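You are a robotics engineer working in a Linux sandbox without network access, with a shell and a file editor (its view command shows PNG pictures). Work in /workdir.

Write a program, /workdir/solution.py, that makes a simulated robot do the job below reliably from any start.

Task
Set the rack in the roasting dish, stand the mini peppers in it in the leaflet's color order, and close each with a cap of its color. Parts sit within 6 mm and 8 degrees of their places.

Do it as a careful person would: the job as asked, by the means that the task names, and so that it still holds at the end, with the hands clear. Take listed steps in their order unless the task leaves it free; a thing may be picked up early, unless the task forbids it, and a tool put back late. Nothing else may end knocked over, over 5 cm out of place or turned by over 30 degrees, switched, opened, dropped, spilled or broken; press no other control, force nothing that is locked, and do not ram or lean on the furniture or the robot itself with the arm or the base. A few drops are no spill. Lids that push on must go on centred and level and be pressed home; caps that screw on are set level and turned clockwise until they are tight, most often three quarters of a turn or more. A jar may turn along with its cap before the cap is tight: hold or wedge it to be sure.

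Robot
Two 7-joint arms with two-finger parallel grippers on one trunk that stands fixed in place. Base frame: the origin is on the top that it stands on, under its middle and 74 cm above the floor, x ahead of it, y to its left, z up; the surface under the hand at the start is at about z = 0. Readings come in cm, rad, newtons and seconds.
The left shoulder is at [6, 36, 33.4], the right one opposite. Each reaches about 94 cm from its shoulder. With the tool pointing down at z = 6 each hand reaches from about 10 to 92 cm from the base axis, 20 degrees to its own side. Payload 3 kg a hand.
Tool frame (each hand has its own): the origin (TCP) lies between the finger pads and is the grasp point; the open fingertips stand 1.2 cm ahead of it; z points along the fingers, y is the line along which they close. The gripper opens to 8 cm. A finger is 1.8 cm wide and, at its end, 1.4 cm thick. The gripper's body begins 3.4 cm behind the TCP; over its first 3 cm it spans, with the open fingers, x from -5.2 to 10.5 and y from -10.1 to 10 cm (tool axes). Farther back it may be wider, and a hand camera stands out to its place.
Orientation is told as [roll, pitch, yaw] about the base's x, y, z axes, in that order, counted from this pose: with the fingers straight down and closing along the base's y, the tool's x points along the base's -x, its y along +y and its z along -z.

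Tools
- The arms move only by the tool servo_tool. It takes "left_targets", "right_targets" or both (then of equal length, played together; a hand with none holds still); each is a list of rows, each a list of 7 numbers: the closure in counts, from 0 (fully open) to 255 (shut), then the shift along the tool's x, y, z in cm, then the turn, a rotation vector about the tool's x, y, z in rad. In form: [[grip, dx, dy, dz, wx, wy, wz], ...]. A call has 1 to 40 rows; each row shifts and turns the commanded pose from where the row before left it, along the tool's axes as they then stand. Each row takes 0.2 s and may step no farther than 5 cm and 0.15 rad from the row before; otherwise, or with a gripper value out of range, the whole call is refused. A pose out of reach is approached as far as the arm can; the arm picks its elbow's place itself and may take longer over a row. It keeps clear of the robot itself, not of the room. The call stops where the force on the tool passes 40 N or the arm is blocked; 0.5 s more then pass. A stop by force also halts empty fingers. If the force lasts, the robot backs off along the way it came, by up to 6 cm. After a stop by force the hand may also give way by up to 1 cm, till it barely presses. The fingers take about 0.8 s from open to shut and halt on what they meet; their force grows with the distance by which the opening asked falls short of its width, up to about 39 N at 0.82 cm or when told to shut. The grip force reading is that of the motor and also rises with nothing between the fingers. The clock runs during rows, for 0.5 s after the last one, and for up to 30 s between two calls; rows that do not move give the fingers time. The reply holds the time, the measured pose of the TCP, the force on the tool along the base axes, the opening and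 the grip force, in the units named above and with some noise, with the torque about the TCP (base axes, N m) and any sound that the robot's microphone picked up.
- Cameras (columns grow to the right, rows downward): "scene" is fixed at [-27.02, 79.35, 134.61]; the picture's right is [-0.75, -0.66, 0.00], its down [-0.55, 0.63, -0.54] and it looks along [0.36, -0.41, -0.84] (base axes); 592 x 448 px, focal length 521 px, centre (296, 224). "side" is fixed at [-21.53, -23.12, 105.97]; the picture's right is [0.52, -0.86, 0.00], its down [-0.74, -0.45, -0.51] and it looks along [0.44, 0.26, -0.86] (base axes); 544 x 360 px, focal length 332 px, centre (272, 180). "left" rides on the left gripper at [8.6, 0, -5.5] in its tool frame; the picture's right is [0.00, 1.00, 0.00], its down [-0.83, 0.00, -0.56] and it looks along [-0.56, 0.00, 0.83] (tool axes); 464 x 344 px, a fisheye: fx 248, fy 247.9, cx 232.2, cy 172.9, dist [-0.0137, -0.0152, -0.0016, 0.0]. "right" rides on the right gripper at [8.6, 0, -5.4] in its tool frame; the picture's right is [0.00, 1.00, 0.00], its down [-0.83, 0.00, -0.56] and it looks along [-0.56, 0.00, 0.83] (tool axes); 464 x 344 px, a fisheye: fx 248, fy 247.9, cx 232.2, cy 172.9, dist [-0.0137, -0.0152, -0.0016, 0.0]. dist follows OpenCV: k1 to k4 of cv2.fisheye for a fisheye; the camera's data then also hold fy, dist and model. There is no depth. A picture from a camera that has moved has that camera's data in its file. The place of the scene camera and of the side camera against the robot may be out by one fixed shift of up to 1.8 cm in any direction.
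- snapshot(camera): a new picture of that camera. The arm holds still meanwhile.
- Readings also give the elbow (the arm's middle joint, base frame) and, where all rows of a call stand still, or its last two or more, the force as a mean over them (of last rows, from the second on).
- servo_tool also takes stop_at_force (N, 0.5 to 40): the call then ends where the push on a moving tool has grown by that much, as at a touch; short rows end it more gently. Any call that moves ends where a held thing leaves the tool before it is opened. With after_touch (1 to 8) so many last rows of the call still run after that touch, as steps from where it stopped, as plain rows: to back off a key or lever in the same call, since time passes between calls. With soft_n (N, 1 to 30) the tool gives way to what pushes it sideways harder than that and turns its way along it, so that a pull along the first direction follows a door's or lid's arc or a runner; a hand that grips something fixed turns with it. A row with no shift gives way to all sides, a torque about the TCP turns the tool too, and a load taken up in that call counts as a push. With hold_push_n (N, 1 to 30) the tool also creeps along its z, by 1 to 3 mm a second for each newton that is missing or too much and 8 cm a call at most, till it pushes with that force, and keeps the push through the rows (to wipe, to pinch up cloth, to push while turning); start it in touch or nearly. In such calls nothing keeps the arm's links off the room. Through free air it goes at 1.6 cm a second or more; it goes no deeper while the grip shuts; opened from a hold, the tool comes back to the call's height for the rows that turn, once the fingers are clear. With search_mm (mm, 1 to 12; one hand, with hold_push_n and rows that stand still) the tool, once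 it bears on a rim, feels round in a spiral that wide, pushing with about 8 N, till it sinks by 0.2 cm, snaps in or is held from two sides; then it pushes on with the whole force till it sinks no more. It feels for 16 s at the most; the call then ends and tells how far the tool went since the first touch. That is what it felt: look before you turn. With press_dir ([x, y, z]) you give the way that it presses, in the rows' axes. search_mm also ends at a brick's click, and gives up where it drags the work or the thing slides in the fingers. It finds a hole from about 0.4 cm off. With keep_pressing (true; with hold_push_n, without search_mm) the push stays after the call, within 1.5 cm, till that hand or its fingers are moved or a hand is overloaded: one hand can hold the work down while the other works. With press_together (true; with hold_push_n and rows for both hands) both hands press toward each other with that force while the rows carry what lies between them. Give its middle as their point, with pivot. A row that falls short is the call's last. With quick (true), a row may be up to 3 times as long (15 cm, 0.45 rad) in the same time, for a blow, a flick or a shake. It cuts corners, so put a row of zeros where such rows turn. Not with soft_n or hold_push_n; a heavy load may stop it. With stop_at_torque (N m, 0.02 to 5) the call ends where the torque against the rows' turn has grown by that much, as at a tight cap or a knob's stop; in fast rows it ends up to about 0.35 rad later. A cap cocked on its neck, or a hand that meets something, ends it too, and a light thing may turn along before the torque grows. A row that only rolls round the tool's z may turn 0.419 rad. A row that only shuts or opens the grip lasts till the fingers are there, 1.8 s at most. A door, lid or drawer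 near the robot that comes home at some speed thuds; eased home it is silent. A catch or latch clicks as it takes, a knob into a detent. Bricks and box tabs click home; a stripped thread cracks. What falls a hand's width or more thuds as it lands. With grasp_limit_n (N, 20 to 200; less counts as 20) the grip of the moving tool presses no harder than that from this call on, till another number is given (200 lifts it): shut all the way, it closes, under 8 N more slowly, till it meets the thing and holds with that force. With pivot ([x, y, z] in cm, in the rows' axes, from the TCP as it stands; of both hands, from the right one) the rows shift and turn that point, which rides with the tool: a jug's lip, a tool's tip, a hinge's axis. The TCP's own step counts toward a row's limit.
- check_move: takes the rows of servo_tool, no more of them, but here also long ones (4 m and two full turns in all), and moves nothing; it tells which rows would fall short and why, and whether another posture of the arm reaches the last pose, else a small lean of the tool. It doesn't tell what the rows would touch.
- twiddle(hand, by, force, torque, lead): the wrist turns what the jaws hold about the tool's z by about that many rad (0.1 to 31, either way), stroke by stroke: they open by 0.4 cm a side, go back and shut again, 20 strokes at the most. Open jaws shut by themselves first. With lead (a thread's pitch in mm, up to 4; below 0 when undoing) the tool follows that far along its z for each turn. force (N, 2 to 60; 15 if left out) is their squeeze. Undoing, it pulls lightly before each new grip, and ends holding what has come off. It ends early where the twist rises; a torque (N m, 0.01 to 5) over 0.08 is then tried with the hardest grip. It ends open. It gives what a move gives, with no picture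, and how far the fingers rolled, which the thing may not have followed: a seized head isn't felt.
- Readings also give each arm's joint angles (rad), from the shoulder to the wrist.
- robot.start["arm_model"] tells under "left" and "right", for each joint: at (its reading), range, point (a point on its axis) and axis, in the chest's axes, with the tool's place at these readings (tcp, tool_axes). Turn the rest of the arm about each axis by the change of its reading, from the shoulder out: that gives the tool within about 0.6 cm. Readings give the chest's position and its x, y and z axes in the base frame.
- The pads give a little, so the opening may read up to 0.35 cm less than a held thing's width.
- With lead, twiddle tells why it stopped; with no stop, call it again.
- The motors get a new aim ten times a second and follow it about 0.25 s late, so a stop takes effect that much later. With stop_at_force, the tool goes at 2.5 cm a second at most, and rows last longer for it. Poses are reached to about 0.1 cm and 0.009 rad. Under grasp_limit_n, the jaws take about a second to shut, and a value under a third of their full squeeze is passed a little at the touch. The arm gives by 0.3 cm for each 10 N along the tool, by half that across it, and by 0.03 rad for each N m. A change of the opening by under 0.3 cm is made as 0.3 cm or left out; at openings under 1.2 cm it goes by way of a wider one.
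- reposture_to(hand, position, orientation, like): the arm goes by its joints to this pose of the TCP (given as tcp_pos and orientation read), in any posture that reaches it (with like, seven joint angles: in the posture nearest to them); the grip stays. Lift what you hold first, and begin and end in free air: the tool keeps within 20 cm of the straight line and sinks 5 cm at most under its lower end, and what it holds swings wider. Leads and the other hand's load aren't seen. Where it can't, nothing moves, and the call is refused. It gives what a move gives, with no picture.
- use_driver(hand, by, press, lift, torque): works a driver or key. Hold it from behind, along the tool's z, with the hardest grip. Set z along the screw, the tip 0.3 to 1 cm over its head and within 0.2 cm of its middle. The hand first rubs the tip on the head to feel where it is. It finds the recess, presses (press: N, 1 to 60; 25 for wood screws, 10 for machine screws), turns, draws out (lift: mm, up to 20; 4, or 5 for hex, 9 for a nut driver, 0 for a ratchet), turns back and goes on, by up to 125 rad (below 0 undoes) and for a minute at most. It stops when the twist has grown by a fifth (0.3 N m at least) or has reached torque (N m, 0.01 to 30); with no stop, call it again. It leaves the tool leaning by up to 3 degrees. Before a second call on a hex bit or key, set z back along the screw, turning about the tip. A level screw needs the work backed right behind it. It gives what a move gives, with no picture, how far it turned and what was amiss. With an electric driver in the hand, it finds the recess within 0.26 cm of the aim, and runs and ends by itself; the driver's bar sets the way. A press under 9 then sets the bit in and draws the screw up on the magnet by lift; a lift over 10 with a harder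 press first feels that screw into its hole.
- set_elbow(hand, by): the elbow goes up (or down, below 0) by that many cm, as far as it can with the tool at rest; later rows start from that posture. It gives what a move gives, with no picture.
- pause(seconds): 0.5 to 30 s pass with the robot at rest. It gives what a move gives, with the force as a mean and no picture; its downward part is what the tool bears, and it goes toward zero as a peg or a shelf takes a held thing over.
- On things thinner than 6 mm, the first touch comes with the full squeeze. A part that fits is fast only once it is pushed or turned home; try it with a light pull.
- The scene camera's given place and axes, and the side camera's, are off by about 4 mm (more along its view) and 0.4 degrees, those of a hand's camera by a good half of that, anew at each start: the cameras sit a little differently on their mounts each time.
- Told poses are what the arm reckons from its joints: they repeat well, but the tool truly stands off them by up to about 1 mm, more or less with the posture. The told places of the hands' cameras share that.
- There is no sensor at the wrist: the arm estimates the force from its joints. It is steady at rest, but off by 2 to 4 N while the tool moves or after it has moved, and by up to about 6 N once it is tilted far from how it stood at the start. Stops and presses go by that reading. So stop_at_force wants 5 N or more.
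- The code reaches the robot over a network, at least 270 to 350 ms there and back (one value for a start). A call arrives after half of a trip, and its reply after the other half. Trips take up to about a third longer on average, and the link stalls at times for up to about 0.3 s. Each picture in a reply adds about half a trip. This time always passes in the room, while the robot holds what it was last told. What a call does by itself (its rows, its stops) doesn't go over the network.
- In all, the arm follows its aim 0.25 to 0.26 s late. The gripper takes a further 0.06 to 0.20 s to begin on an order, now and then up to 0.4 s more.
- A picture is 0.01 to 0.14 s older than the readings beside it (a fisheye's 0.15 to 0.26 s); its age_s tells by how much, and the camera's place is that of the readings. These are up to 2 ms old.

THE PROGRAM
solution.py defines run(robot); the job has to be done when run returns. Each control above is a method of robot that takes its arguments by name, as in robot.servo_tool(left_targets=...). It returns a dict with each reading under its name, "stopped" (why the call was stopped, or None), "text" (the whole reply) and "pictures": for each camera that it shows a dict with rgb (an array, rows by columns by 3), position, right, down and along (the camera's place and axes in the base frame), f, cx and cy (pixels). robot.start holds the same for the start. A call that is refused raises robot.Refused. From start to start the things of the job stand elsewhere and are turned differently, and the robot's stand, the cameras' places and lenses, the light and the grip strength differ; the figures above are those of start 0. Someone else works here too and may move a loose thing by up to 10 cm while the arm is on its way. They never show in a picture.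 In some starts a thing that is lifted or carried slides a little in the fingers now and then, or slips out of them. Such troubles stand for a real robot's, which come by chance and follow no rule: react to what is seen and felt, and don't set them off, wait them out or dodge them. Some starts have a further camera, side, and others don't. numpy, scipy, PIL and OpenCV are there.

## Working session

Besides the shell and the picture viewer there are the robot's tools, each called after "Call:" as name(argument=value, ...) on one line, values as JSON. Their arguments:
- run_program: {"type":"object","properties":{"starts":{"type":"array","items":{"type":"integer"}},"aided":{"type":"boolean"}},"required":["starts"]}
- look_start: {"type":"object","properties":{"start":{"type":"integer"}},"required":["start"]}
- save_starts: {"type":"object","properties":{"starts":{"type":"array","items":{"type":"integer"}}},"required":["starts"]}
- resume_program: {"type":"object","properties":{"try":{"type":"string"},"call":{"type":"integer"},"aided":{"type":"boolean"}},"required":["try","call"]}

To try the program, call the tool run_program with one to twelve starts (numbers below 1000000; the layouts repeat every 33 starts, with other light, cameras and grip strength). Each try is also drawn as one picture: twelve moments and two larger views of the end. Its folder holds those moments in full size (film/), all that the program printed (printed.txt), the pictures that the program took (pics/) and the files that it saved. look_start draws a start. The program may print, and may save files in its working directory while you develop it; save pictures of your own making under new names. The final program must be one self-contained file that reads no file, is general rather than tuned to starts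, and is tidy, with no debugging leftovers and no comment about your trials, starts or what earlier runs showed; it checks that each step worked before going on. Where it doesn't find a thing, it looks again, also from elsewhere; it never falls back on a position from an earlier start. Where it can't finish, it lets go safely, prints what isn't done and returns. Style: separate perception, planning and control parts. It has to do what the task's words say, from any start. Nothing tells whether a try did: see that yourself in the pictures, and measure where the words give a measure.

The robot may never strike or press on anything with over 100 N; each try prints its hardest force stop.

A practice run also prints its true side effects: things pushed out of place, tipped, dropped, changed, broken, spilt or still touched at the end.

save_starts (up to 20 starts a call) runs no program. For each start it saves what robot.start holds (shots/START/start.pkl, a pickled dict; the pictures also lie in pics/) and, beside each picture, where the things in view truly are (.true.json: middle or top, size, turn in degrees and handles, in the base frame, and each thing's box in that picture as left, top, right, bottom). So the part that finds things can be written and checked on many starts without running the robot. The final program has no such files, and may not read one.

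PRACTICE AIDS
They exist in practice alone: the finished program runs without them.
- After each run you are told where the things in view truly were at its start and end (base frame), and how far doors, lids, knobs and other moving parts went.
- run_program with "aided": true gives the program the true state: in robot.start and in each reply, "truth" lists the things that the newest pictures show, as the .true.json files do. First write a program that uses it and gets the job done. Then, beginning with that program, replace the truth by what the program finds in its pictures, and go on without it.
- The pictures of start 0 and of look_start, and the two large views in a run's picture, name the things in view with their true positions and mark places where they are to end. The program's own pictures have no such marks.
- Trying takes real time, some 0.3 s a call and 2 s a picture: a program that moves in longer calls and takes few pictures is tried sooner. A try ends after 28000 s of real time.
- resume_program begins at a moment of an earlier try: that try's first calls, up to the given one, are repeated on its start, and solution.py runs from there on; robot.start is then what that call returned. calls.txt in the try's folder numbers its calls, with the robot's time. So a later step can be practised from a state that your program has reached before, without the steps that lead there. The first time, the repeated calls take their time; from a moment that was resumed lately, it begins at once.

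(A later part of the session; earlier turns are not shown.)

Call:
run_program(starts=[384,385,386,387,388,389,390,391,392,393,394])

```text
start 384: the program ran to its end; ended at 701 s after 334 calls; force stops 0; side effects: none; picture: runs/059_start384/film.png
truly, at the start (base frame, cm): cream roasting dish middle [30.6, 17.0, 1.7], turned -94.0 degrees; steel pepper rack middle [28.9, 57.1, 2.5], turned -89.0 degrees; red mini pepper middle [16.4, -22.9, 2.8], turned 77.0 degrees; red pepper cap middle [51.9, 54.6, 2.9], turned -90.0 degrees; yellow mini pepper middle [36.6, -10.6, 3.8], turned -11.0 degrees; yellow pepper cap middle [44.0, 46.9, 2.9], turned -50.0 degrees; green mini pepper middle [33.7, -37.5, 3.8], turned 93.0 degrees; green pepper cap middle [44.8, 73.5, 2.9], turned 11.0 degrees; orange mini pepper middle [14.9, -15.3, 2.8], turned 99.0 degrees; orange pepper cap middle [57.8, 61.0, 2.1], turned 6.0 degrees; orange mini pepper middle [33.3, -18.5, 3.8], turned 10.0 degrees; orange pepper cap middle [51.9, 46.9, 2.9], turned 70.0 degrees; green mini pepper middle [24.7, -19.2, 3.8], turned -4.0 degrees; green pepper cap middle [44.0, 54.6, 2.9], turned 110.0 degrees; yellow mini pepper middle [20.1, -36.5, 3.8], turned -131.0 degrees; yellow pepper cap middle [57.7, 73.7, 2.3], turned -62.0 degrees
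truly, at the end (base frame, cm): cream roasting dish middle [30.6, 17.0, 1.7], turned -94.0 degrees; steel pepper rack middle [30.5, 17.0, 2.9], turned -94.0 degrees; red mini pepper middle [35.8, 28.7, 3.2], turned 37.0 degrees; red pepper cap middle [35.7, 28.8, 7.3], turned 140.0 degrees; yellow mini pepper middle [35.2, 20.7, 3.2], turned 71.0 degrees; yellow pepper cap middle [25.9, 13.4, 7.3], turned -149.0 degrees; green mini pepper middle [26.4, 21.4, 3.2], turned 69.0 degrees; green pepper cap middle [26.4, 21.4, 7.3], turned -86.0 degrees; orange mini pepper middle [27.1, 29.5, 3.2], turned 35.0 degrees; orange pepper cap middle [33.7, 4.8, 7.3], turned -159.0 degrees; orange mini pepper middle [33.8, 4.7, 3.2], turned 25.0 degrees; orange pepper cap middle [27.2, 29.5, 7.3], turned 28.0 degrees; green mini pepper middle [34.4, 12.9, 3.2], turned -47.0 degrees; green pepper cap middle [34.6, 12.8, 7.3], turned 14.0 degrees; yellow mini pepper middle [25.8, 13.5, 3.2], turned -138.0 degrees; yellow pepper cap middle [35.0, 20.7, 7.3], turned 136.0 degrees
Trying again: the green pepper is not where it was.
The job is done.

start 385: the program ran to its end; ended at 851 s after 389 calls; force stops 0; side effects: none; picture: runs/059_start385/film.png
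truly, at the start (base frame, cm): cream roasting dish middle [33.2, 18.8, 1.7], turned -91.0 degrees; steel pepper rack middle [27.0, 59.4, 2.5], turned -90.0 degrees; red mini pepper middle [25.2, -26.6, 3.8], turned 94.0 degrees; red pepper cap middle [49.2, 73.8, 2.9], turned 169.0 degrees; yellow mini pepper middle [36.0, -12.6, 3.8], turned 18.0 degrees; yellow pepper cap middle [48.6, 45.5, 2.9], turned -110.0 degrees; green mini pepper middle [34.5, -39.8, 3.8], turned -114.0 degrees; green pepper cap middle [42.4, 73.2, 2.9], turned -88.0 degrees; orange mini pepper middle [15.9, -27.6, 2.8], turned 111.0 degrees; orange pepper cap middle [57.8, 57.7, 2.3], turned -132.0 degrees; orange mini pepper middle [34.1, -20.6, 3.8], turned 8.0 degrees; orange pepper cap middle [57.6, 44.9, 2.3], turned -11.0 degrees; green mini pepper middle [15.4, -17.2, 2.8], turned 34.0 degrees; green pepper cap middle [44.2, 54.1, 2.9], turned 109.0 degrees; yellow mini pepper middle [20.6, -37.9, 3.8], turned 157.0 degrees; yellow pepper cap middle [58.1, 72.9, 2.3], turned -19.0 degrees
truly, at the end (base frame, cm): cream roasting dish middle [33.2, 18.8, 1.7], turned -91.0 degrees; steel pepper rack middle [33.3, 18.7, 2.9], turned -91.0 degrees; red mini pepper middle [37.7, 30.9, 3.2], turned -47.0 degrees; red pepper cap middle [37.5, 31.0, 7.3], turned 166.0 degrees; yellow mini pepper middle [37.5, 22.8, 3.2], turned -3.0 degrees; yellow pepper cap middle [28.7, 14.9, 7.3], turned -110.0 degrees; green mini pepper middle [29.0, 23.0, 3.2], turned -118.0 degrees; green pepper cap middle [37.2, 14.9, 7.3], turned 165.0 degrees; orange mini pepper middle [37.1, 6.9, 3.2], turned 29.0 degrees; orange pepper cap middle [29.0, 30.8, 7.3], turned 76.0 degrees; orange mini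 pepper middle [29.1, 30.9, 3.2], turned -12.0 degrees; orange pepper cap middle [37.2, 6.9, 7.3], turned -134.0 degrees; green mini pepper middle [37.3, 14.8, 3.2], turned 19.0 degrees; green pepper cap middle [28.8, 22.9, 7.3], turned 123.0 degrees; yellow mini pepper middle [28.7, 15.0, 3.2], turned 172.0 degrees; yellow pepper cap middle [37.3, 22.9, 7.3], turned 124.0 degrees
Trying again: the yellow pepper slipped out of the fingers.
Trying again: the yellow cap need not go there after all.
The job is done.

start 386: the program ran to its end; ended at 819 s after 394 calls; force stops 0; side effects: none; picture: runs/059_start386/film.png
truly, at the start (base frame, cm): cream roasting dish middle [30.5, 18.0, 1.7], turned -89.0 degrees; steel pepper rack middle [27.2, 59.1, 2.5], turned -86.0 degrees; red mini pepper middle [14.9, -16.9, 2.8], turned 62.0 degrees; red pepper cap middle [52.0, 54.6, 2.9], turned -90.0 degrees; yellow mini pepper middle [33.3, -10.5, 3.8], turned -65.0 degrees; yellow pepper cap middle [44.0, 46.9, 2.9], turned -50.0 degrees; green mini pepper middle [31.0, -45.8, 2.3], turned 20.0 degrees; green pepper cap middle [42.6, 71.7, 2.9], turned 51.0 degrees; orange mini pepper middle [24.7, -26.5, 3.8], turned -15.0 degrees; orange pepper cap middle [52.0, 62.4, 2.9], turned 30.0 degrees; orange mini pepper middle [33.3, -18.5, 3.8], turned 10.0 degrees; orange pepper cap middle [54.8, 43.7, 2.9], turned 147.0 degrees; green mini pepper middle [25.2, -7.2, 3.8], turned -159.0 degrees; green pepper cap middle [44.0, 54.6, 2.9], turned 110.0 degrees; yellow mini pepper middle [21.5, -36.4, 3.8], turned -63.0 degrees; yellow pepper cap middle [54.9, 76.3, 2.1], turned -135.0 degrees
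truly, at the end (base frame, cm): cream roasting dish middle [30.5, 18.0, 1.7], turned -89.0 degrees; steel pepper rack middle [30.5, 18.0, 2.9], turned -89.0 degrees; red mini pepper middle [26.3, 6.1, 3.2], turned 69.0 degrees; red pepper cap middle [26.5, 6.0, 7.3], turned 161.0 degrees; yellow mini pepper middle [34.7, 22.1, 3.2], turned -33.0 degrees; yellow pepper cap middle [26.4, 13.9, 7.3], turned -174.0 degrees; green mini pepper middle [34.8, 14.1, 3.2], turned 134.0 degrees; green pepper cap middle [26.1, 21.8, 7.3], turned 35.0 degrees; orange mini pepper middle [25.9, 30.0, 3.2], turned -65.0 degrees; orange pepper cap middle [25.9, 29.9, 7.3], turned -95.0 degrees; orange mini pepper middle [35.0, 6.1, 3.2], turned 23.0 degrees; orange pepper cap middle [35.1, 6.1, 7.3], turned 77.0 degrees; green mini pepper middle [25.9, 21.7, 3.2], turned 141.0 degrees; green pepper cap middle [34.8, 13.9, 7.3], turned -78.0 degrees; yellow mini pepper middle [26.4, 14.1, 3.2], turned -171.0 degrees; yellow pepper cap middle [34.8, 22.1, 7.3], turned -76.0 degrees
Trying again: the red pepper slipped out of the fingers.
Trying again: the green pepper can't be taken as it lies.
The job is done.

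start 387: the program ran to its end; ended at 796 s after 369 calls; force stops 0; side effects: none; picture: runs/059_start387/film.png
truly, at the start (base frame, cm): cream roasting dish middle [30.4, 17.1, 1.7], turned -88.0 degrees; steel pepper rack middle [28.2, 62.2, 2.5], turned -99.0 degrees; red mini pepper middle [15.0, -26.7, 2.8], turned 104.0 degrees; red pepper cap middle [55.1, 54.9, 2.9], turned -96.0 degrees; yellow mini pepper middle [33.1, -9.9, 3.8], turned -39.0 degrees; yellow pepper cap middle [46.4, 48.0, 2.9], turned -56.0 degrees; green mini pepper middle [37.3, -46.4, 2.3], turned -168.0 degrees; green pepper cap middle [48.3, 73.5, 2.9], turned 5.0 degrees; orange mini pepper middle [23.9, -24.6, 3.8], turned 171.0 degrees; orange pepper cap middle [55.9, 62.6, 2.9], turned 24.0 degrees; orange mini pepper middle [32.4, -19.9, 3.8], turned 159.0 degrees; orange pepper cap middle [56.7, 47.5, 2.9], turned 14.0 degrees; green mini pepper middle [16.0, -12.9, 2.8], turned 21.0 degrees; green pepper cap middle [47.2, 55.7, 2.9], turned 104.0 degrees; yellow mini pepper middle [27.5, -37.7, 3.8], turned -12.0 degrees; yellow pepper cap middle [56.7, 70.3, 2.9], turned 144.0 degrees
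truly, at the end (base frame, cm): cream roasting dish middle [30.4, 17.1, 1.7], turned -88.0 degrees; steel pepper rack middle [30.3, 17.1, 2.9], turned -88.0 degrees; red mini pepper middle [34.3, 29.1, 3.2], turned 120.0 degrees; red pepper cap middle [26.4, 5.1, 7.3], turned 39.0 degrees; yellow mini pepper middle [34.6, 21.4, 3.2], turned 39.0 degrees; yellow pepper cap middle [26.1, 13.0, 7.3], turned -145.0 degrees; green mini pepper middle [34.7, 13.4, 3.2], turned 89.0 degrees; green pepper cap middle [25.8, 20.8, 7.3], turned -21.0 degrees; orange mini pepper middle [34.9, 5.5, 3.2], turned -167.0 degrees; orange pepper cap middle [34.9, 5.3, 7.3], turned -126.0 degrees; orange mini pepper middle [25.5, 29.0, 3.2], turned 163.0 degrees; orange pepper cap middle [25.6, 28.8, 7.3], turned -144.0 degrees; green mini pepper middle [25.9, 20.8, 3.2], turned -67.0 degrees; green pepper cap middle [34.7, 13.3, 7.3], turned 10.0 degrees; yellow mini pepper middle [26.1, 12.9, 3.2], turned -76.0 degrees; yellow pepper cap middle [34.5, 21.3, 7.3], turned 148.0 degrees
Trying again: the green pepper can't be taken as it lies.
Trying again: the orange cap slipped out of the fingers.
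The job is done.

start 388: the program ran to its end; ended at 1290 s after 531 calls; force stops 0; side effects: none; picture: runs/059_start388/film.png
truly, at the start (base frame, cm): cream roasting dish middle [30.3, 11.5, 1.7], turned -90.0 degrees; steel pepper rack middle [27.5, 54.6, 2.5], turned -87.0 degrees; red mini pepper middle [16.4, -28.2, 2.8], turned 19.0 degrees; red pepper cap middle [54.6, 48.6, 2.9], turned -25.0 degrees; yellow mini pepper middle [35.6, -14.2, 3.8], turned -9.0 degrees; yellow pepper cap middle [44.0, 41.9, 2.9], turned -50.0 degrees; green mini pepper middle [34.4, -41.4, 3.8], turned 18.0 degrees; green pepper cap middle [44.0, 65.1, 2.9], turned -10.0 degrees; orange mini pepper middle [24.7, -31.5, 3.8], turned -15.0 degrees; orange pepper cap middle [52.0, 57.4, 2.9], turned 30.0 degrees; orange mini pepper middle [33.3, -23.5, 3.8], turned 10.0 degrees; orange pepper cap middle [54.6, 38.9, 2.9], turned -61.0 degrees; green mini pepper middle [17.5, -14.1, 2.8], turned -26.0 degrees; green pepper cap middle [44.0, 49.6, 2.9], turned 110.0 degrees; yellow mini pepper middle [27.1, -49.4, 2.3], turned 2.0 degrees; yellow pepper cap middle [55.3, 68.7, 2.9], turned -141.0 degrees
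truly, at the end (base frame, cm): cream roasting dish middle [30.3, 11.5, 1.7], turned -90.0 degrees; steel pepper rack middle [30.3, 11.4, 2.9], turned -90.0 degrees; red mini pepper middle [26.0, -0.4, 3.2], turned -67.0 degrees; red pepper cap middle [54.6, 48.6, 2.9], turned -25.0 degrees; yellow mini pepper middle [26.0, 7.4, 3.2], turned 34.0 degrees; yellow pepper cap middle [44.0, 41.9, 2.9], turned -50.0 degrees; green mini pepper middle [34.7, 7.5, 3.2], turned 1.0 degrees; green pepper cap middle [26.1, 15.6, 7.3], turned -43.0 degrees; orange mini pepper middle [34.8, -0.4, 3.2], turned 75.0 degrees; orange pepper cap middle [52.0, 57.4, 2.9], turned 30.0 degrees; orange mini pepper middle [26.2, 23.5, 3.2], turned -14.0 degrees; orange pepper cap middle [26.1, 23.5, 7.3], turned 126.0 degrees; green mini pepper middle [26.2, 15.5, 3.2], turned -115.0 degrees; green pepper cap middle [44.0, 49.6, 2.9], turned 110.0 degrees; yellow mini pepper middle [34.7, 15.7, 3.2], turned -75.0 degrees; yellow pepper cap middle [55.3, 68.7, 2.9], turned -141.0 degrees
Trying again: the steel rack slipped out of the fingers.
Trying again: the orange pepper slipped out of the fingers.
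Trying again: the yellow pepper can't be taken as it lies.
Trying again: the yellow pepper is not where it was.
Trying again: the yellow pepper can't be taken as it lies.
Trying again: no pepper can be brought to its place.
Trying again: the fingers closed to 0.2 cm on the yellow pepper.
Trying again: the yellow pepper is not where it was.
Trying again: the yellow pepper can't be taken as it lies.
Trying again: no pepper can be brought to its place.
Trying again: the fingers closed to 0.2 cm on the yellow pepper.
Trying again: no pepper can be brought to its place.
Trying again: the fingers closed to 0.3 cm on the yellow pepper.
Trying again: no pepper can be brought to its place.
Trying again: the yellow pepper is not where it was.
Trying again: no pepper can be brought to its place.
Trying again: the fingers closed to 0.2 cm on the yellow pepper.
Trying again: the yellow pepper can't be taken as it lies.
Trying again: no pepper can be brought to its place.
Trying again: the yellow pepper can't be taken as it lies.
Trying again: no pepper can be brought to its place.
Trying again: the yellow pepper can't be taken as it lies.
Trying again: no pepper can be brought to its place.
Trying again: the fingers closed to 0.2 cm on the yellow pepper.
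Trying again: the yellow pepper is not where it was.
Trying again: no pepper can be brought to its place.
Not in place: yellow pepper 3, orange cap 1, green cap 2, yellow cap 3, red cap 4, red cap 5, yellow cap 6.

start 389: the program ran to its end; ended at 739 s after 339 calls; force stops 0; side effects: none; picture: runs/059_start389/film.png
truly, at the start (base frame, cm): cream roasting dish middle [27.1, 23.4, 1.7], turned -90.0 degrees; steel pepper rack middle [22.8, 65.4, 2.5], turned -91.0 degrees; red mini pepper middle [10.7, -17.2, 2.8], turned 84.0 degrees; red pepper cap middle [47.8, 59.5, 2.9], turned -92.0 degrees; yellow mini pepper middle [28.9, -1.8, 3.8], turned -80.0 degrees; yellow pepper cap middle [39.7, 52.0, 2.9], turned -52.0 degrees; green mini pepper middle [32.7, -31.3, 3.8], turned -89.0 degrees; green pepper cap middle [40.4, 75.3, 2.9], turned -12.0 degrees; orange mini pepper middle [17.7, -11.1, 3.8], turned -177.0 degrees; orange pepper cap middle [48.1, 67.3, 2.9], turned 28.0 degrees; orange mini pepper middle [28.3, -13.5, 3.8], turned 10.0 degrees; orange pepper cap middle [47.6, 51.8, 2.9], turned 68.0 degrees; green mini pepper middle [15.2, -3.3, 3.8], turned 17.0 degrees; green pepper cap middle [39.9, 59.8, 2.9], turned 108.0 degrees; yellow mini pepper middle [19.0, -40.5, 2.3], turned -173.0 degrees; yellow pepper cap middle [51.0, 78.5, 2.9], turned 16.0 degrees
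truly, at the end (base frame, cm): cream roasting dish middle [27.1, 23.4, 1.7], turned -90.0 degrees; steel pepper rack middle [27.0, 23.3, 2.9], turned -90.0 degrees; red mini pepper middle [31.0, 35.4, 3.2], turned 58.0 degrees; red pepper cap middle [22.7, 11.4, 7.3], turned -179.0 degrees; yellow mini pepper middle [22.8, 19.3, 3.2], turned 2.0 degrees; yellow pepper cap middle [22.7, 19.4, 7.3], turned -127.0 degrees; green mini pepper middle [22.6, 27.4, 3.2], turned -134.0 degrees; green pepper cap middle [31.2, 19.5, 7.3], turned -41.0 degrees; orange mini pepper middle [31.5, 11.5, 3.2], turned 180.0 degrees; orange pepper cap middle [22.5, 35.2, 7.3], turned -43.0 degrees; orange mini pepper middle [22.6, 35.3, 3.2], turned -50.0 degrees; orange pepper cap middle [31.5, 11.4, 7.3], turned -13.0 degrees; green mini pepper middle [31.3, 19.3, 3.2], turned -37.0 degrees; green pepper cap middle [22.5, 27.4, 7.3], turned -36.0 degrees; yellow mini pepper middle [31.4, 27.5, 3.2], turned -103.0 degrees; yellow pepper cap middle [31.2, 27.4, 7.3], turned 156.0 degrees
The job is done.

start 390: the program ran to its end; ended at 730 s after 338 calls; force stops 0; side effects: none; picture: runs/059_start390/film.png
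truly, at the start (base frame, cm): cream roasting dish middle [31.3, 19.0, 1.7], turned -86.0 degrees; steel pepper rack middle [27.3, 60.4, 2.5], turned -97.0 degrees; red mini pepper middle [25.1, -10.8, 3.8], turned 73.0 degrees; red pepper cap middle [57.5, 54.4, 2.4], turned -173.0 degrees; yellow mini pepper middle [37.9, -6.4, 3.8], turned 8.0 degrees; yellow pepper cap middle [44.0, 46.9, 2.9], turned -50.0 degrees; green mini pepper middle [36.6, -45.4, 2.3], turned -12.0 degrees; green pepper cap middle [43.4, 72.1, 2.9], turned 75.0 degrees; orange mini pepper middle [24.7, -26.5, 3.8], turned -15.0 degrees; orange pepper cap middle [51.9, 62.4, 2.9], turned 30.0 degrees; orange mini pepper middle [35.9, -15.0, 3.8], turned 52.0 degrees; orange pepper cap middle [52.4, 43.8, 2.9], turned -13.0 degrees; green mini pepper middle [15.5, -21.6, 2.8], turned -122.0 degrees; green pepper cap middle [44.0, 54.6, 2.9], turned 110.0 degrees; yellow mini pepper middle [22.1, -38.1, 3.8], turned -177.0 degrees; yellow pepper cap middle [52.7, 76.4, 2.3], turned -110.0 degrees
truly, at the end (base frame, cm): cream roasting dish middle [31.3, 19.0, 1.7], turned -86.0 degrees; steel pepper rack middle [31.2, 19.0, 2.9], turned -86.0 degrees; red mini pepper middle [34.5, 31.3, 3.2], turned 37.0 degrees; red pepper cap middle [28.1, 6.6, 7.3], turned -17.0 degrees; yellow mini pepper middle [27.4, 14.7, 3.2], turned -26.0 degrees; yellow pepper cap middle [27.4, 14.5, 7.3], turned -56.0 degrees; green mini pepper middle [35.8, 15.4, 3.2], turned -162.0 degrees; green pepper cap middle [35.9, 15.3, 7.3], turned -91.0 degrees; orange mini pepper middle [26.2, 30.5, 3.2], turned -70.0 degrees; orange pepper cap middle [26.1, 30.5, 7.3], turned -58.0 degrees; orange mini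 pepper middle [36.6, 7.1, 3.2], turned 61.0 degrees; orange pepper cap middle [36.6, 7.2, 7.3], turned -3.0 degrees; green mini pepper middle [26.5, 22.5, 3.2], turned -154.0 degrees; green pepper cap middle [26.6, 22.4, 7.3], turned 96.0 degrees; yellow mini pepper middle [35.3, 23.3, 3.2], turned 58.0 degrees; yellow pepper cap middle [35.2, 23.1, 7.3], turned -44.0 degrees
The job is done.

start 391: the program ran to its end; ended at 839 s after 407 calls; force stops 0; side effects: none; picture: runs/059_start391/film.png
truly, at the start (base frame, cm): cream roasting dish middle [25.5, 23.0, 1.7], turned -90.0 degrees; steel pepper rack middle [22.4, 64.0, 2.5], turned -95.0 degrees; red mini pepper middle [19.7, -13.5, 3.8], turned -90.0 degrees; red pepper cap middle [47.7, 58.5, 2.9], turned -175.0 degrees; yellow mini pepper middle [38.8, -3.2, 2.3], turned -102.0 degrees; yellow pepper cap middle [41.0, 50.8, 2.9], turned 162.0 degrees; green mini pepper middle [30.4, -31.7, 3.8], turned 37.0 degrees; green pepper cap middle [38.2, 81.1, 2.3], turned 64.0 degrees; orange mini pepper middle [11.0, -10.1, 2.8], turned 98.0 degrees; orange pepper cap middle [47.0, 67.4, 2.9], turned 30.0 degrees; orange mini pepper middle [28.3, -13.5, 3.8], turned 10.0 degrees; orange pepper cap middle [52.6, 50.6, 2.3], turned 97.0 degrees; green mini pepper middle [19.7, -5.5, 3.8], turned 35.0 degrees; green pepper cap middle [39.0, 59.6, 2.9], turned 110.0 degrees; yellow mini pepper middle [19.3, -26.2, 3.8], turned 146.0 degrees; yellow pepper cap middle [48.0, 77.6, 2.9], turned -8.0 degrees
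truly, at the end (base frame, cm): cream roasting dish middle [25.5, 23.0, 1.7], turned -90.0 degrees; steel pepper rack middle [25.4, 22.9, 2.9], turned -90.0 degrees; red mini pepper middle [29.9, 35.0, 3.2], turned -20.0 degrees; red pepper cap middle [29.7, 35.0, 7.3], turned 96.0 degrees; yellow mini pepper middle [29.5, 27.0, 3.2], turned 65.0 degrees; yellow pepper cap middle [29.6, 26.9, 7.3], turned 82.0 degrees; green mini pepper middle [21.3, 27.1, 3.2], turned 15.0 degrees; green pepper cap middle [21.1, 27.1, 7.3], turned 81.0 degrees; orange mini pepper middle [29.7, 10.9, 3.2], turned 99.0 degrees; orange pepper cap middle [21.1, 34.9, 7.3], turned -173.0 degrees; orange mini pepper middle [21.2, 35.0, 3.2], turned -30.0 degrees; orange pepper cap middle [29.6, 11.0, 7.3], turned -110.0 degrees; green mini pepper middle [29.7, 18.9, 3.2], turned 4.0 degrees; green pepper cap middle [29.8, 18.9, 7.3], turned 39.0 degrees; yellow mini pepper middle [21.1, 19.1, 3.2], turned 93.0 degrees; yellow pepper cap middle [21.1, 19.1, 7.3], turned -105.0 degrees
Trying again: the yellow pepper can't be taken as it lies.
The job is done.

start 392: the program ran to its end; ended at 782 s after 375 calls; force stops 0; side effects: none; picture: runs/059_start392/film.png
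truly, at the start (base frame, cm): cream roasting dish middle [31.2, 18.6, 1.7], turned -90.0 degrees; steel pepper rack middle [27.0, 60.7, 2.5], turned -92.0 degrees; red mini pepper middle [23.7, -19.5, 3.8], turned -91.0 degrees; red pepper cap middle [53.1, 58.2, 2.9], turned -146.0 degrees; yellow mini pepper middle [43.8, -9.5, 2.3], turned -92.0 degrees; yellow pepper cap middle [44.0, 46.9, 2.9], turned -50.0 degrees; green mini pepper middle [31.7, -46.9, 2.3], turned -8.0 degrees; green pepper cap middle [44.0, 70.2, 2.9], turned -10.0 degrees; orange mini pepper middle [23.5, -27.5, 3.8], turned -16.0 degrees; orange pepper cap middle [55.9, 67.3, 2.9], turned 76.0 degrees; orange mini pepper middle [43.6, -20.3, 2.3], turned 74.0 degrees; orange pepper cap middle [55.6, 44.3, 2.9], turned -169.0 degrees; green mini pepper middle [15.4, -11.3, 2.8], turned -141.0 degrees; green pepper cap middle [44.0, 54.6, 2.9], turned 110.0 degrees; yellow mini pepper middle [21.2, -39.6, 3.8], turned 2.0 degrees; yellow pepper cap middle [54.7, 76.4, 2.3], turned -56.0 degrees
truly, at the end (base frame, cm): cream roasting dish middle [31.2, 18.6, 1.7], turned -90.0 degrees; steel pepper rack middle [31.2, 18.5, 2.9], turned -91.0 degrees; red mini pepper middle [26.9, 6.6, 3.2], turned -49.0 degrees; red pepper cap middle [27.0, 6.8, 7.3], turned 73.0 degrees; yellow mini pepper middle [35.6, 22.7, 3.2], turned 38.0 degrees; yellow pepper cap middle [35.7, 22.6, 7.3], turned -94.0 degrees; green mini pepper middle [35.4, 14.5, 3.2], turned 173.0 degrees; green pepper cap middle [27.2, 22.5, 7.3], turned -134.0 degrees; orange mini pepper middle [27.1, 30.6, 3.2], turned -72.0 degrees; orange pepper cap middle [27.3, 30.6, 7.3], turned -21.0 degrees; orange mini pepper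 middle [35.6, 6.5, 3.2], turned 123.0 degrees; orange pepper cap middle [35.7, 6.5, 7.3], turned 56.0 degrees; green mini pepper middle [27.1, 22.6, 3.2], turned -161.0 degrees; green pepper cap middle [35.6, 14.6, 7.3], turned 21.0 degrees; yellow mini pepper middle [27.0, 14.8, 3.2], turned -109.0 degrees; yellow pepper cap middle [26.9, 14.7, 7.3], turned 23.0 degrees
The job is done.

start 393: the program ran to its end; ended at 813 s after 374 calls; force stops 0; side effects: none; picture: runs/059_start393/film.png
truly, at the start (base frame, cm): cream roasting dish middle [32.0, 19.1, 1.7], turned -92.0 degrees; steel pepper rack middle [28.8, 58.4, 2.5], turned -91.0 degrees; red mini pepper middle [15.7, -20.8, 2.8], turned 128.0 degrees; red pepper cap middle [52.0, 54.6, 2.9], turned -90.0 degrees; yellow mini pepper middle [43.9, -8.2, 2.3], turned -112.0 degrees; yellow pepper cap middle [44.0, 46.9, 2.9], turned -50.0 degrees; green mini pepper middle [44.7, -18.4, 2.3], turned 66.0 degrees; green pepper cap middle [44.0, 70.1, 2.9], turned -10.0 degrees; orange mini pepper middle [24.7, -26.5, 3.8], turned -15.0 degrees; orange pepper cap middle [52.0, 62.4, 2.9], turned 30.0 degrees; orange mini pepper middle [29.4, -16.4, 3.8], turned 97.0 degrees; orange pepper cap middle [57.6, 47.7, 2.3], turned 95.0 degrees; green mini pepper middle [21.3, -7.3, 3.8], turned 3.0 degrees; green pepper cap middle [44.0, 54.6, 2.9], turned 110.0 degrees; yellow mini pepper middle [21.2, -37.6, 3.8], turned 51.0 degrees; yellow pepper cap middle [53.6, 74.4, 2.9], turned 16.0 degrees
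truly, at the end (base frame, cm): cream roasting dish middle [32.0, 19.1, 1.7], turned -92.0 degrees; steel pepper rack middle [32.1, 19.0, 2.9], turned -92.0 degrees; red mini pepper middle [36.6, 31.1, 3.2], turned 100.0 degrees; red pepper cap middle [27.2, 7.4, 7.3], turned 114.0 degrees; yellow mini pepper middle [36.6, 23.0, 3.2], turned 11.0 degrees; yellow pepper cap middle [27.5, 15.3, 7.3], turned -98.0 degrees; green mini pepper middle [36.3, 14.9, 3.2], turned 102.0 degrees; green pepper cap middle [36.1, 15.0, 7.3], turned -107.0 degrees; orange mini pepper middle [28.1, 31.0, 3.2], turned -61.0 degrees; orange pepper cap middle [28.1, 31.2, 7.3], turned 93.0 degrees; orange mini pepper middle [35.8, 6.9, 3.2], turned 123.0 degrees; orange pepper cap middle [35.7, 6.9, 7.3], turned -65.0 degrees; green mini pepper middle [27.8, 23.2, 3.2], turned 2.0 degrees; green pepper cap middle [27.9, 23.1, 7.3], turned 55.0 degrees; yellow mini pepper middle [27.5, 15.3, 3.2], turned -80.0 degrees; yellow pepper cap middle [36.6, 23.0, 7.3], turned -14.0 degrees
Trying again: the green pepper can't be taken as it lies.
The job is done.

start 394: the program ran to its end; ended at 803 s after 384 calls; force stops 0; side effects: none; picture: runs/059_start394/film.png
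truly, at the start (base frame, cm): cream roasting dish middle [31.8, 16.6, 1.7], turned -85.0 degrees; steel pepper rack middle [27.6, 63.3, 2.5], turned -86.0 degrees; red mini pepper middle [13.5, -17.1, 2.3], turned -103.0 degrees; red pepper cap middle [54.1, 54.9, 2.9], turned 169.0 degrees; yellow mini pepper middle [28.0, -10.0, 3.8], turned -83.0 degrees; yellow pepper cap middle [44.0, 46.9, 2.9], turned -50.0 degrees; green mini pepper middle [35.8, -36.6, 3.8], turned -151.0 degrees; green pepper cap middle [48.9, 76.3, 2.1], turned 173.0 degrees; orange mini pepper middle [24.7, -26.5, 3.8], turned -15.0 degrees; orange pepper cap middle [57.8, 63.8, 2.1], turned 31.0 degrees; orange mini pepper middle [40.3, -15.0, 2.8], turned -67.0 degrees; orange pepper cap middle [52.0, 46.9, 2.9], turned 70.0 degrees; green mini pepper middle [14.8, -8.6, 2.8], turned 171.0 degrees; green pepper cap middle [44.0, 54.6, 2.9], turned 110.0 degrees; yellow mini pepper middle [26.9, -45.8, 2.3], turned -25.0 degrees; yellow pepper cap middle [57.2, 75.7, 2.3], turned 25.0 degrees
truly, at the end (base frame, cm): cream roasting dish middle [31.8, 16.6, 1.7], turned -85.0 degrees; steel pepper rack middle [31.6, 16.5, 2.9], turned -86.0 degrees; red mini pepper middle [28.6, 4.2, 3.2], turned 96.0 degrees; red pepper cap middle [28.6, 4.2, 7.3], turned 48.0 degrees; yellow mini pepper middle [27.7, 12.2, 3.2], turned -41.0 degrees; yellow pepper cap middle [27.7, 12.1, 7.3], turned -83.0 degrees; green mini pepper middle [26.9, 19.9, 3.2], turned 159.0 degrees; green pepper cap middle [27.1, 20.0, 7.3], turned -22.0 degrees; orange mini pepper middle [37.0, 5.0, 3.2], turned -50.0 degrees; orange pepper cap middle [37.2, 5.0, 7.3], turned -56.0 degrees; orange mini pepper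 middle [26.6, 28.2, 3.2], turned -73.0 degrees; orange pepper cap middle [26.5, 28.1, 7.3], turned 23.0 degrees; green mini pepper middle [36.3, 12.9, 3.2], turned 88.0 degrees; green pepper cap middle [36.3, 12.9, 7.3], turned 104.0 degrees; yellow mini pepper middle [35.8, 20.8, 3.2], turned -78.0 degrees; yellow pepper cap middle [35.9, 20.8, 7.3], turned 125.0 degrees
Trying again: the fingers closed to 0.0 cm on the green pepper.
Trying again: the red pepper can't be taken as it lies.
The job is done.
```

View /workdir/runs/059_start388/film.png

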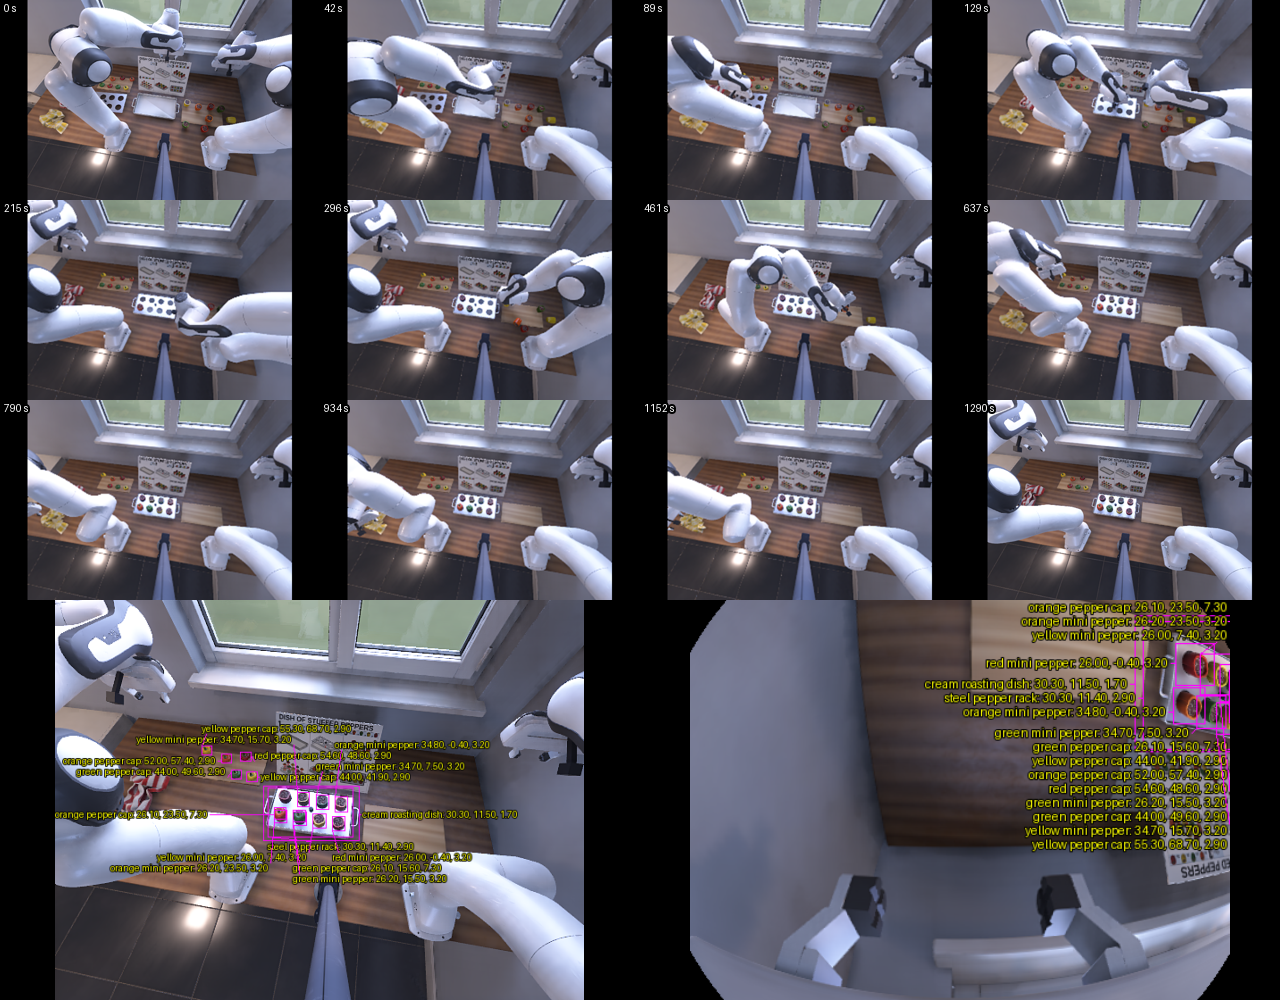

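```bash
cd /workdir && ls runs/059_start388/pics | grep png | tr '\n' ' ' && wc -l src/*.py && ls dev && sed -n 1,400p runs/059_start388/calls.txt | cut -c1-140 | sed -n 1,30p
```

```text
000_left.png 000_right.png 000_scene.png 000_side.png 002_right.png 004_left.png 007_left.png 011_right.png 015_right.png 017_right.png 020_right.png 026_left.png 028_left.png 031_left.png 037_right.png 039_right.png 043_left.png 047_left.png 051_left.png 060_left.png 063_left.png 067_left.png 073_left.png 077_left.png 079_right.png 086_left.png 091_left.png 103_right.png 109_right.png 113_right.png 120_right.png 126_right.png 131_right.png 139_right.png 145_right.png 149_right.png 158_right.png 163_right.png 167_right.png 174_right.png 180_right.png 184_right.png 192_right.png 198_right.png 204_left.png 213_left.png 219_left.png 224_left.png 230_left.png 236_right.png 243_left.png 251_left.png 256_left.png 262_right.png 268_right.png 274_right.png 278_right.png 280_right.png 288_right.png 293_right.png 296_right.png 304_right.png 309_right.png 316_left.png 325_left.png 330_left.png 334_left.png 341_left.png 346_left.png 352_left.png 354_left.png 357_left.png 359_left.png 361_left.png 364_left.png 366_left.png 368_left.png 372_left.png 375_left.png 378_left.png 383_left.png 385_left.png 391_left.png 393_left.png 395_left.png 398_left.png 400_left.png 404_left.png 407_left.png 410_left.png 413_left.png 417_left.png 420_left.png 422_left.png 425_left.png 431_left.png 434_left.png 437_left.png 439_left.png 441_left.png 444_left.png 450_left.png 453_left.png 456_left.png 461_left.png 465_left.png 467_left.png 474_left.png 476_left.png 478_left.png 481_left.png 484_left.png 487_left.png 490_left.png 495_left.png 498_left.png 500_left.png 503_left.png 505_left.png 507_left.png 511_left.png 513_left.png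 515_left.png 521_left.png 523_left.png 525_left.png 528_left.png 530_left.png 533_left.png 537_left.png 540_left.png 542_left.png 544_left.png 546_left.png 548_left.png 550_left.png 552_left.png 556_left.png 563_left.png 566_left.png 570_left.png 572_left.png 574_left.png 577_left.png 579_left.png 582_left.png 584_left.png 586_left.png 590_left.png    121 src/00_head.py
   201 src/10_model.py
   199 src/20_view.py
   229 src/25_things.py
   385 src/30_parts.py
   174 src/35_eyes.py
   149 src/40_arm.py
   125 src/45_solids.py
   163 src/50_plan.py
   371 src/60_transfer.py
    82 src/70_control.py
   490 src/80_job.py
  2689 total
base.py
bias.pkl
bias.py
build.py
bump.py
cam.py
caps.py
cock.py
cock2.py
colstat.py
data.py
drag.py
drop.py
e1.py
e2.py
e3.py
e4.py
e5.py
e6.py
e7.py
e8.py
ed.py
ends.py
evalone.py
evalparts.py
fitrule.py
fitshape.py
heights.py
hits.sh
insp.py
judge.py
kin.py
labels.py
lint.py
logwrap.py
maps.py
mksurv.py
mlp.py
mont.py
mounts.pkl
nasty.py
ov.py
parts.pkl
q.py
q2.py
relrack.py
routes.py
rp.py
scatter.py
showlog.py
sol.py
stray.py
stuck.py
summ.py
surv.py
survtest.py
t1.py
t2.py
tr.sh
wb.py
wild.py
wire.py
worlds.pkl
x.py
1 2.3 s reposture_to
2 2.7 s snapshot
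3 4.9 s reposture_to
4 5.3 s snapshot
5 7.8 s reposture_to
6 8.1 s snapshot
7 19.6 s reposture_to
8 22.1 s reposture_to
9 22.5 s snapshot
10 25.0 s reposture_to
11 27.0 s reposture_to
12 27.5 s snapshot
13 30.0 s reposture_to
14 30.4 s snapshot
15 32.9 s reposture_to
16 33.3 s snapshot
17 36.1 s reposture_to
18 39.0 s reposture_to
19 41.6 s reposture_to
20 42.0 s snapshot
21 44.5 s reposture_to
22 44.8 s snapshot
23 47.0 s reposture_to
24 47.4 s snapshot
25 53.9 s reposture_to
26 56.2 s reposture_to
27 59.2 s reposture_to
28 59.5 s snapshot
29 62.4 s reposture_to
30 62.8 s snapshot
```

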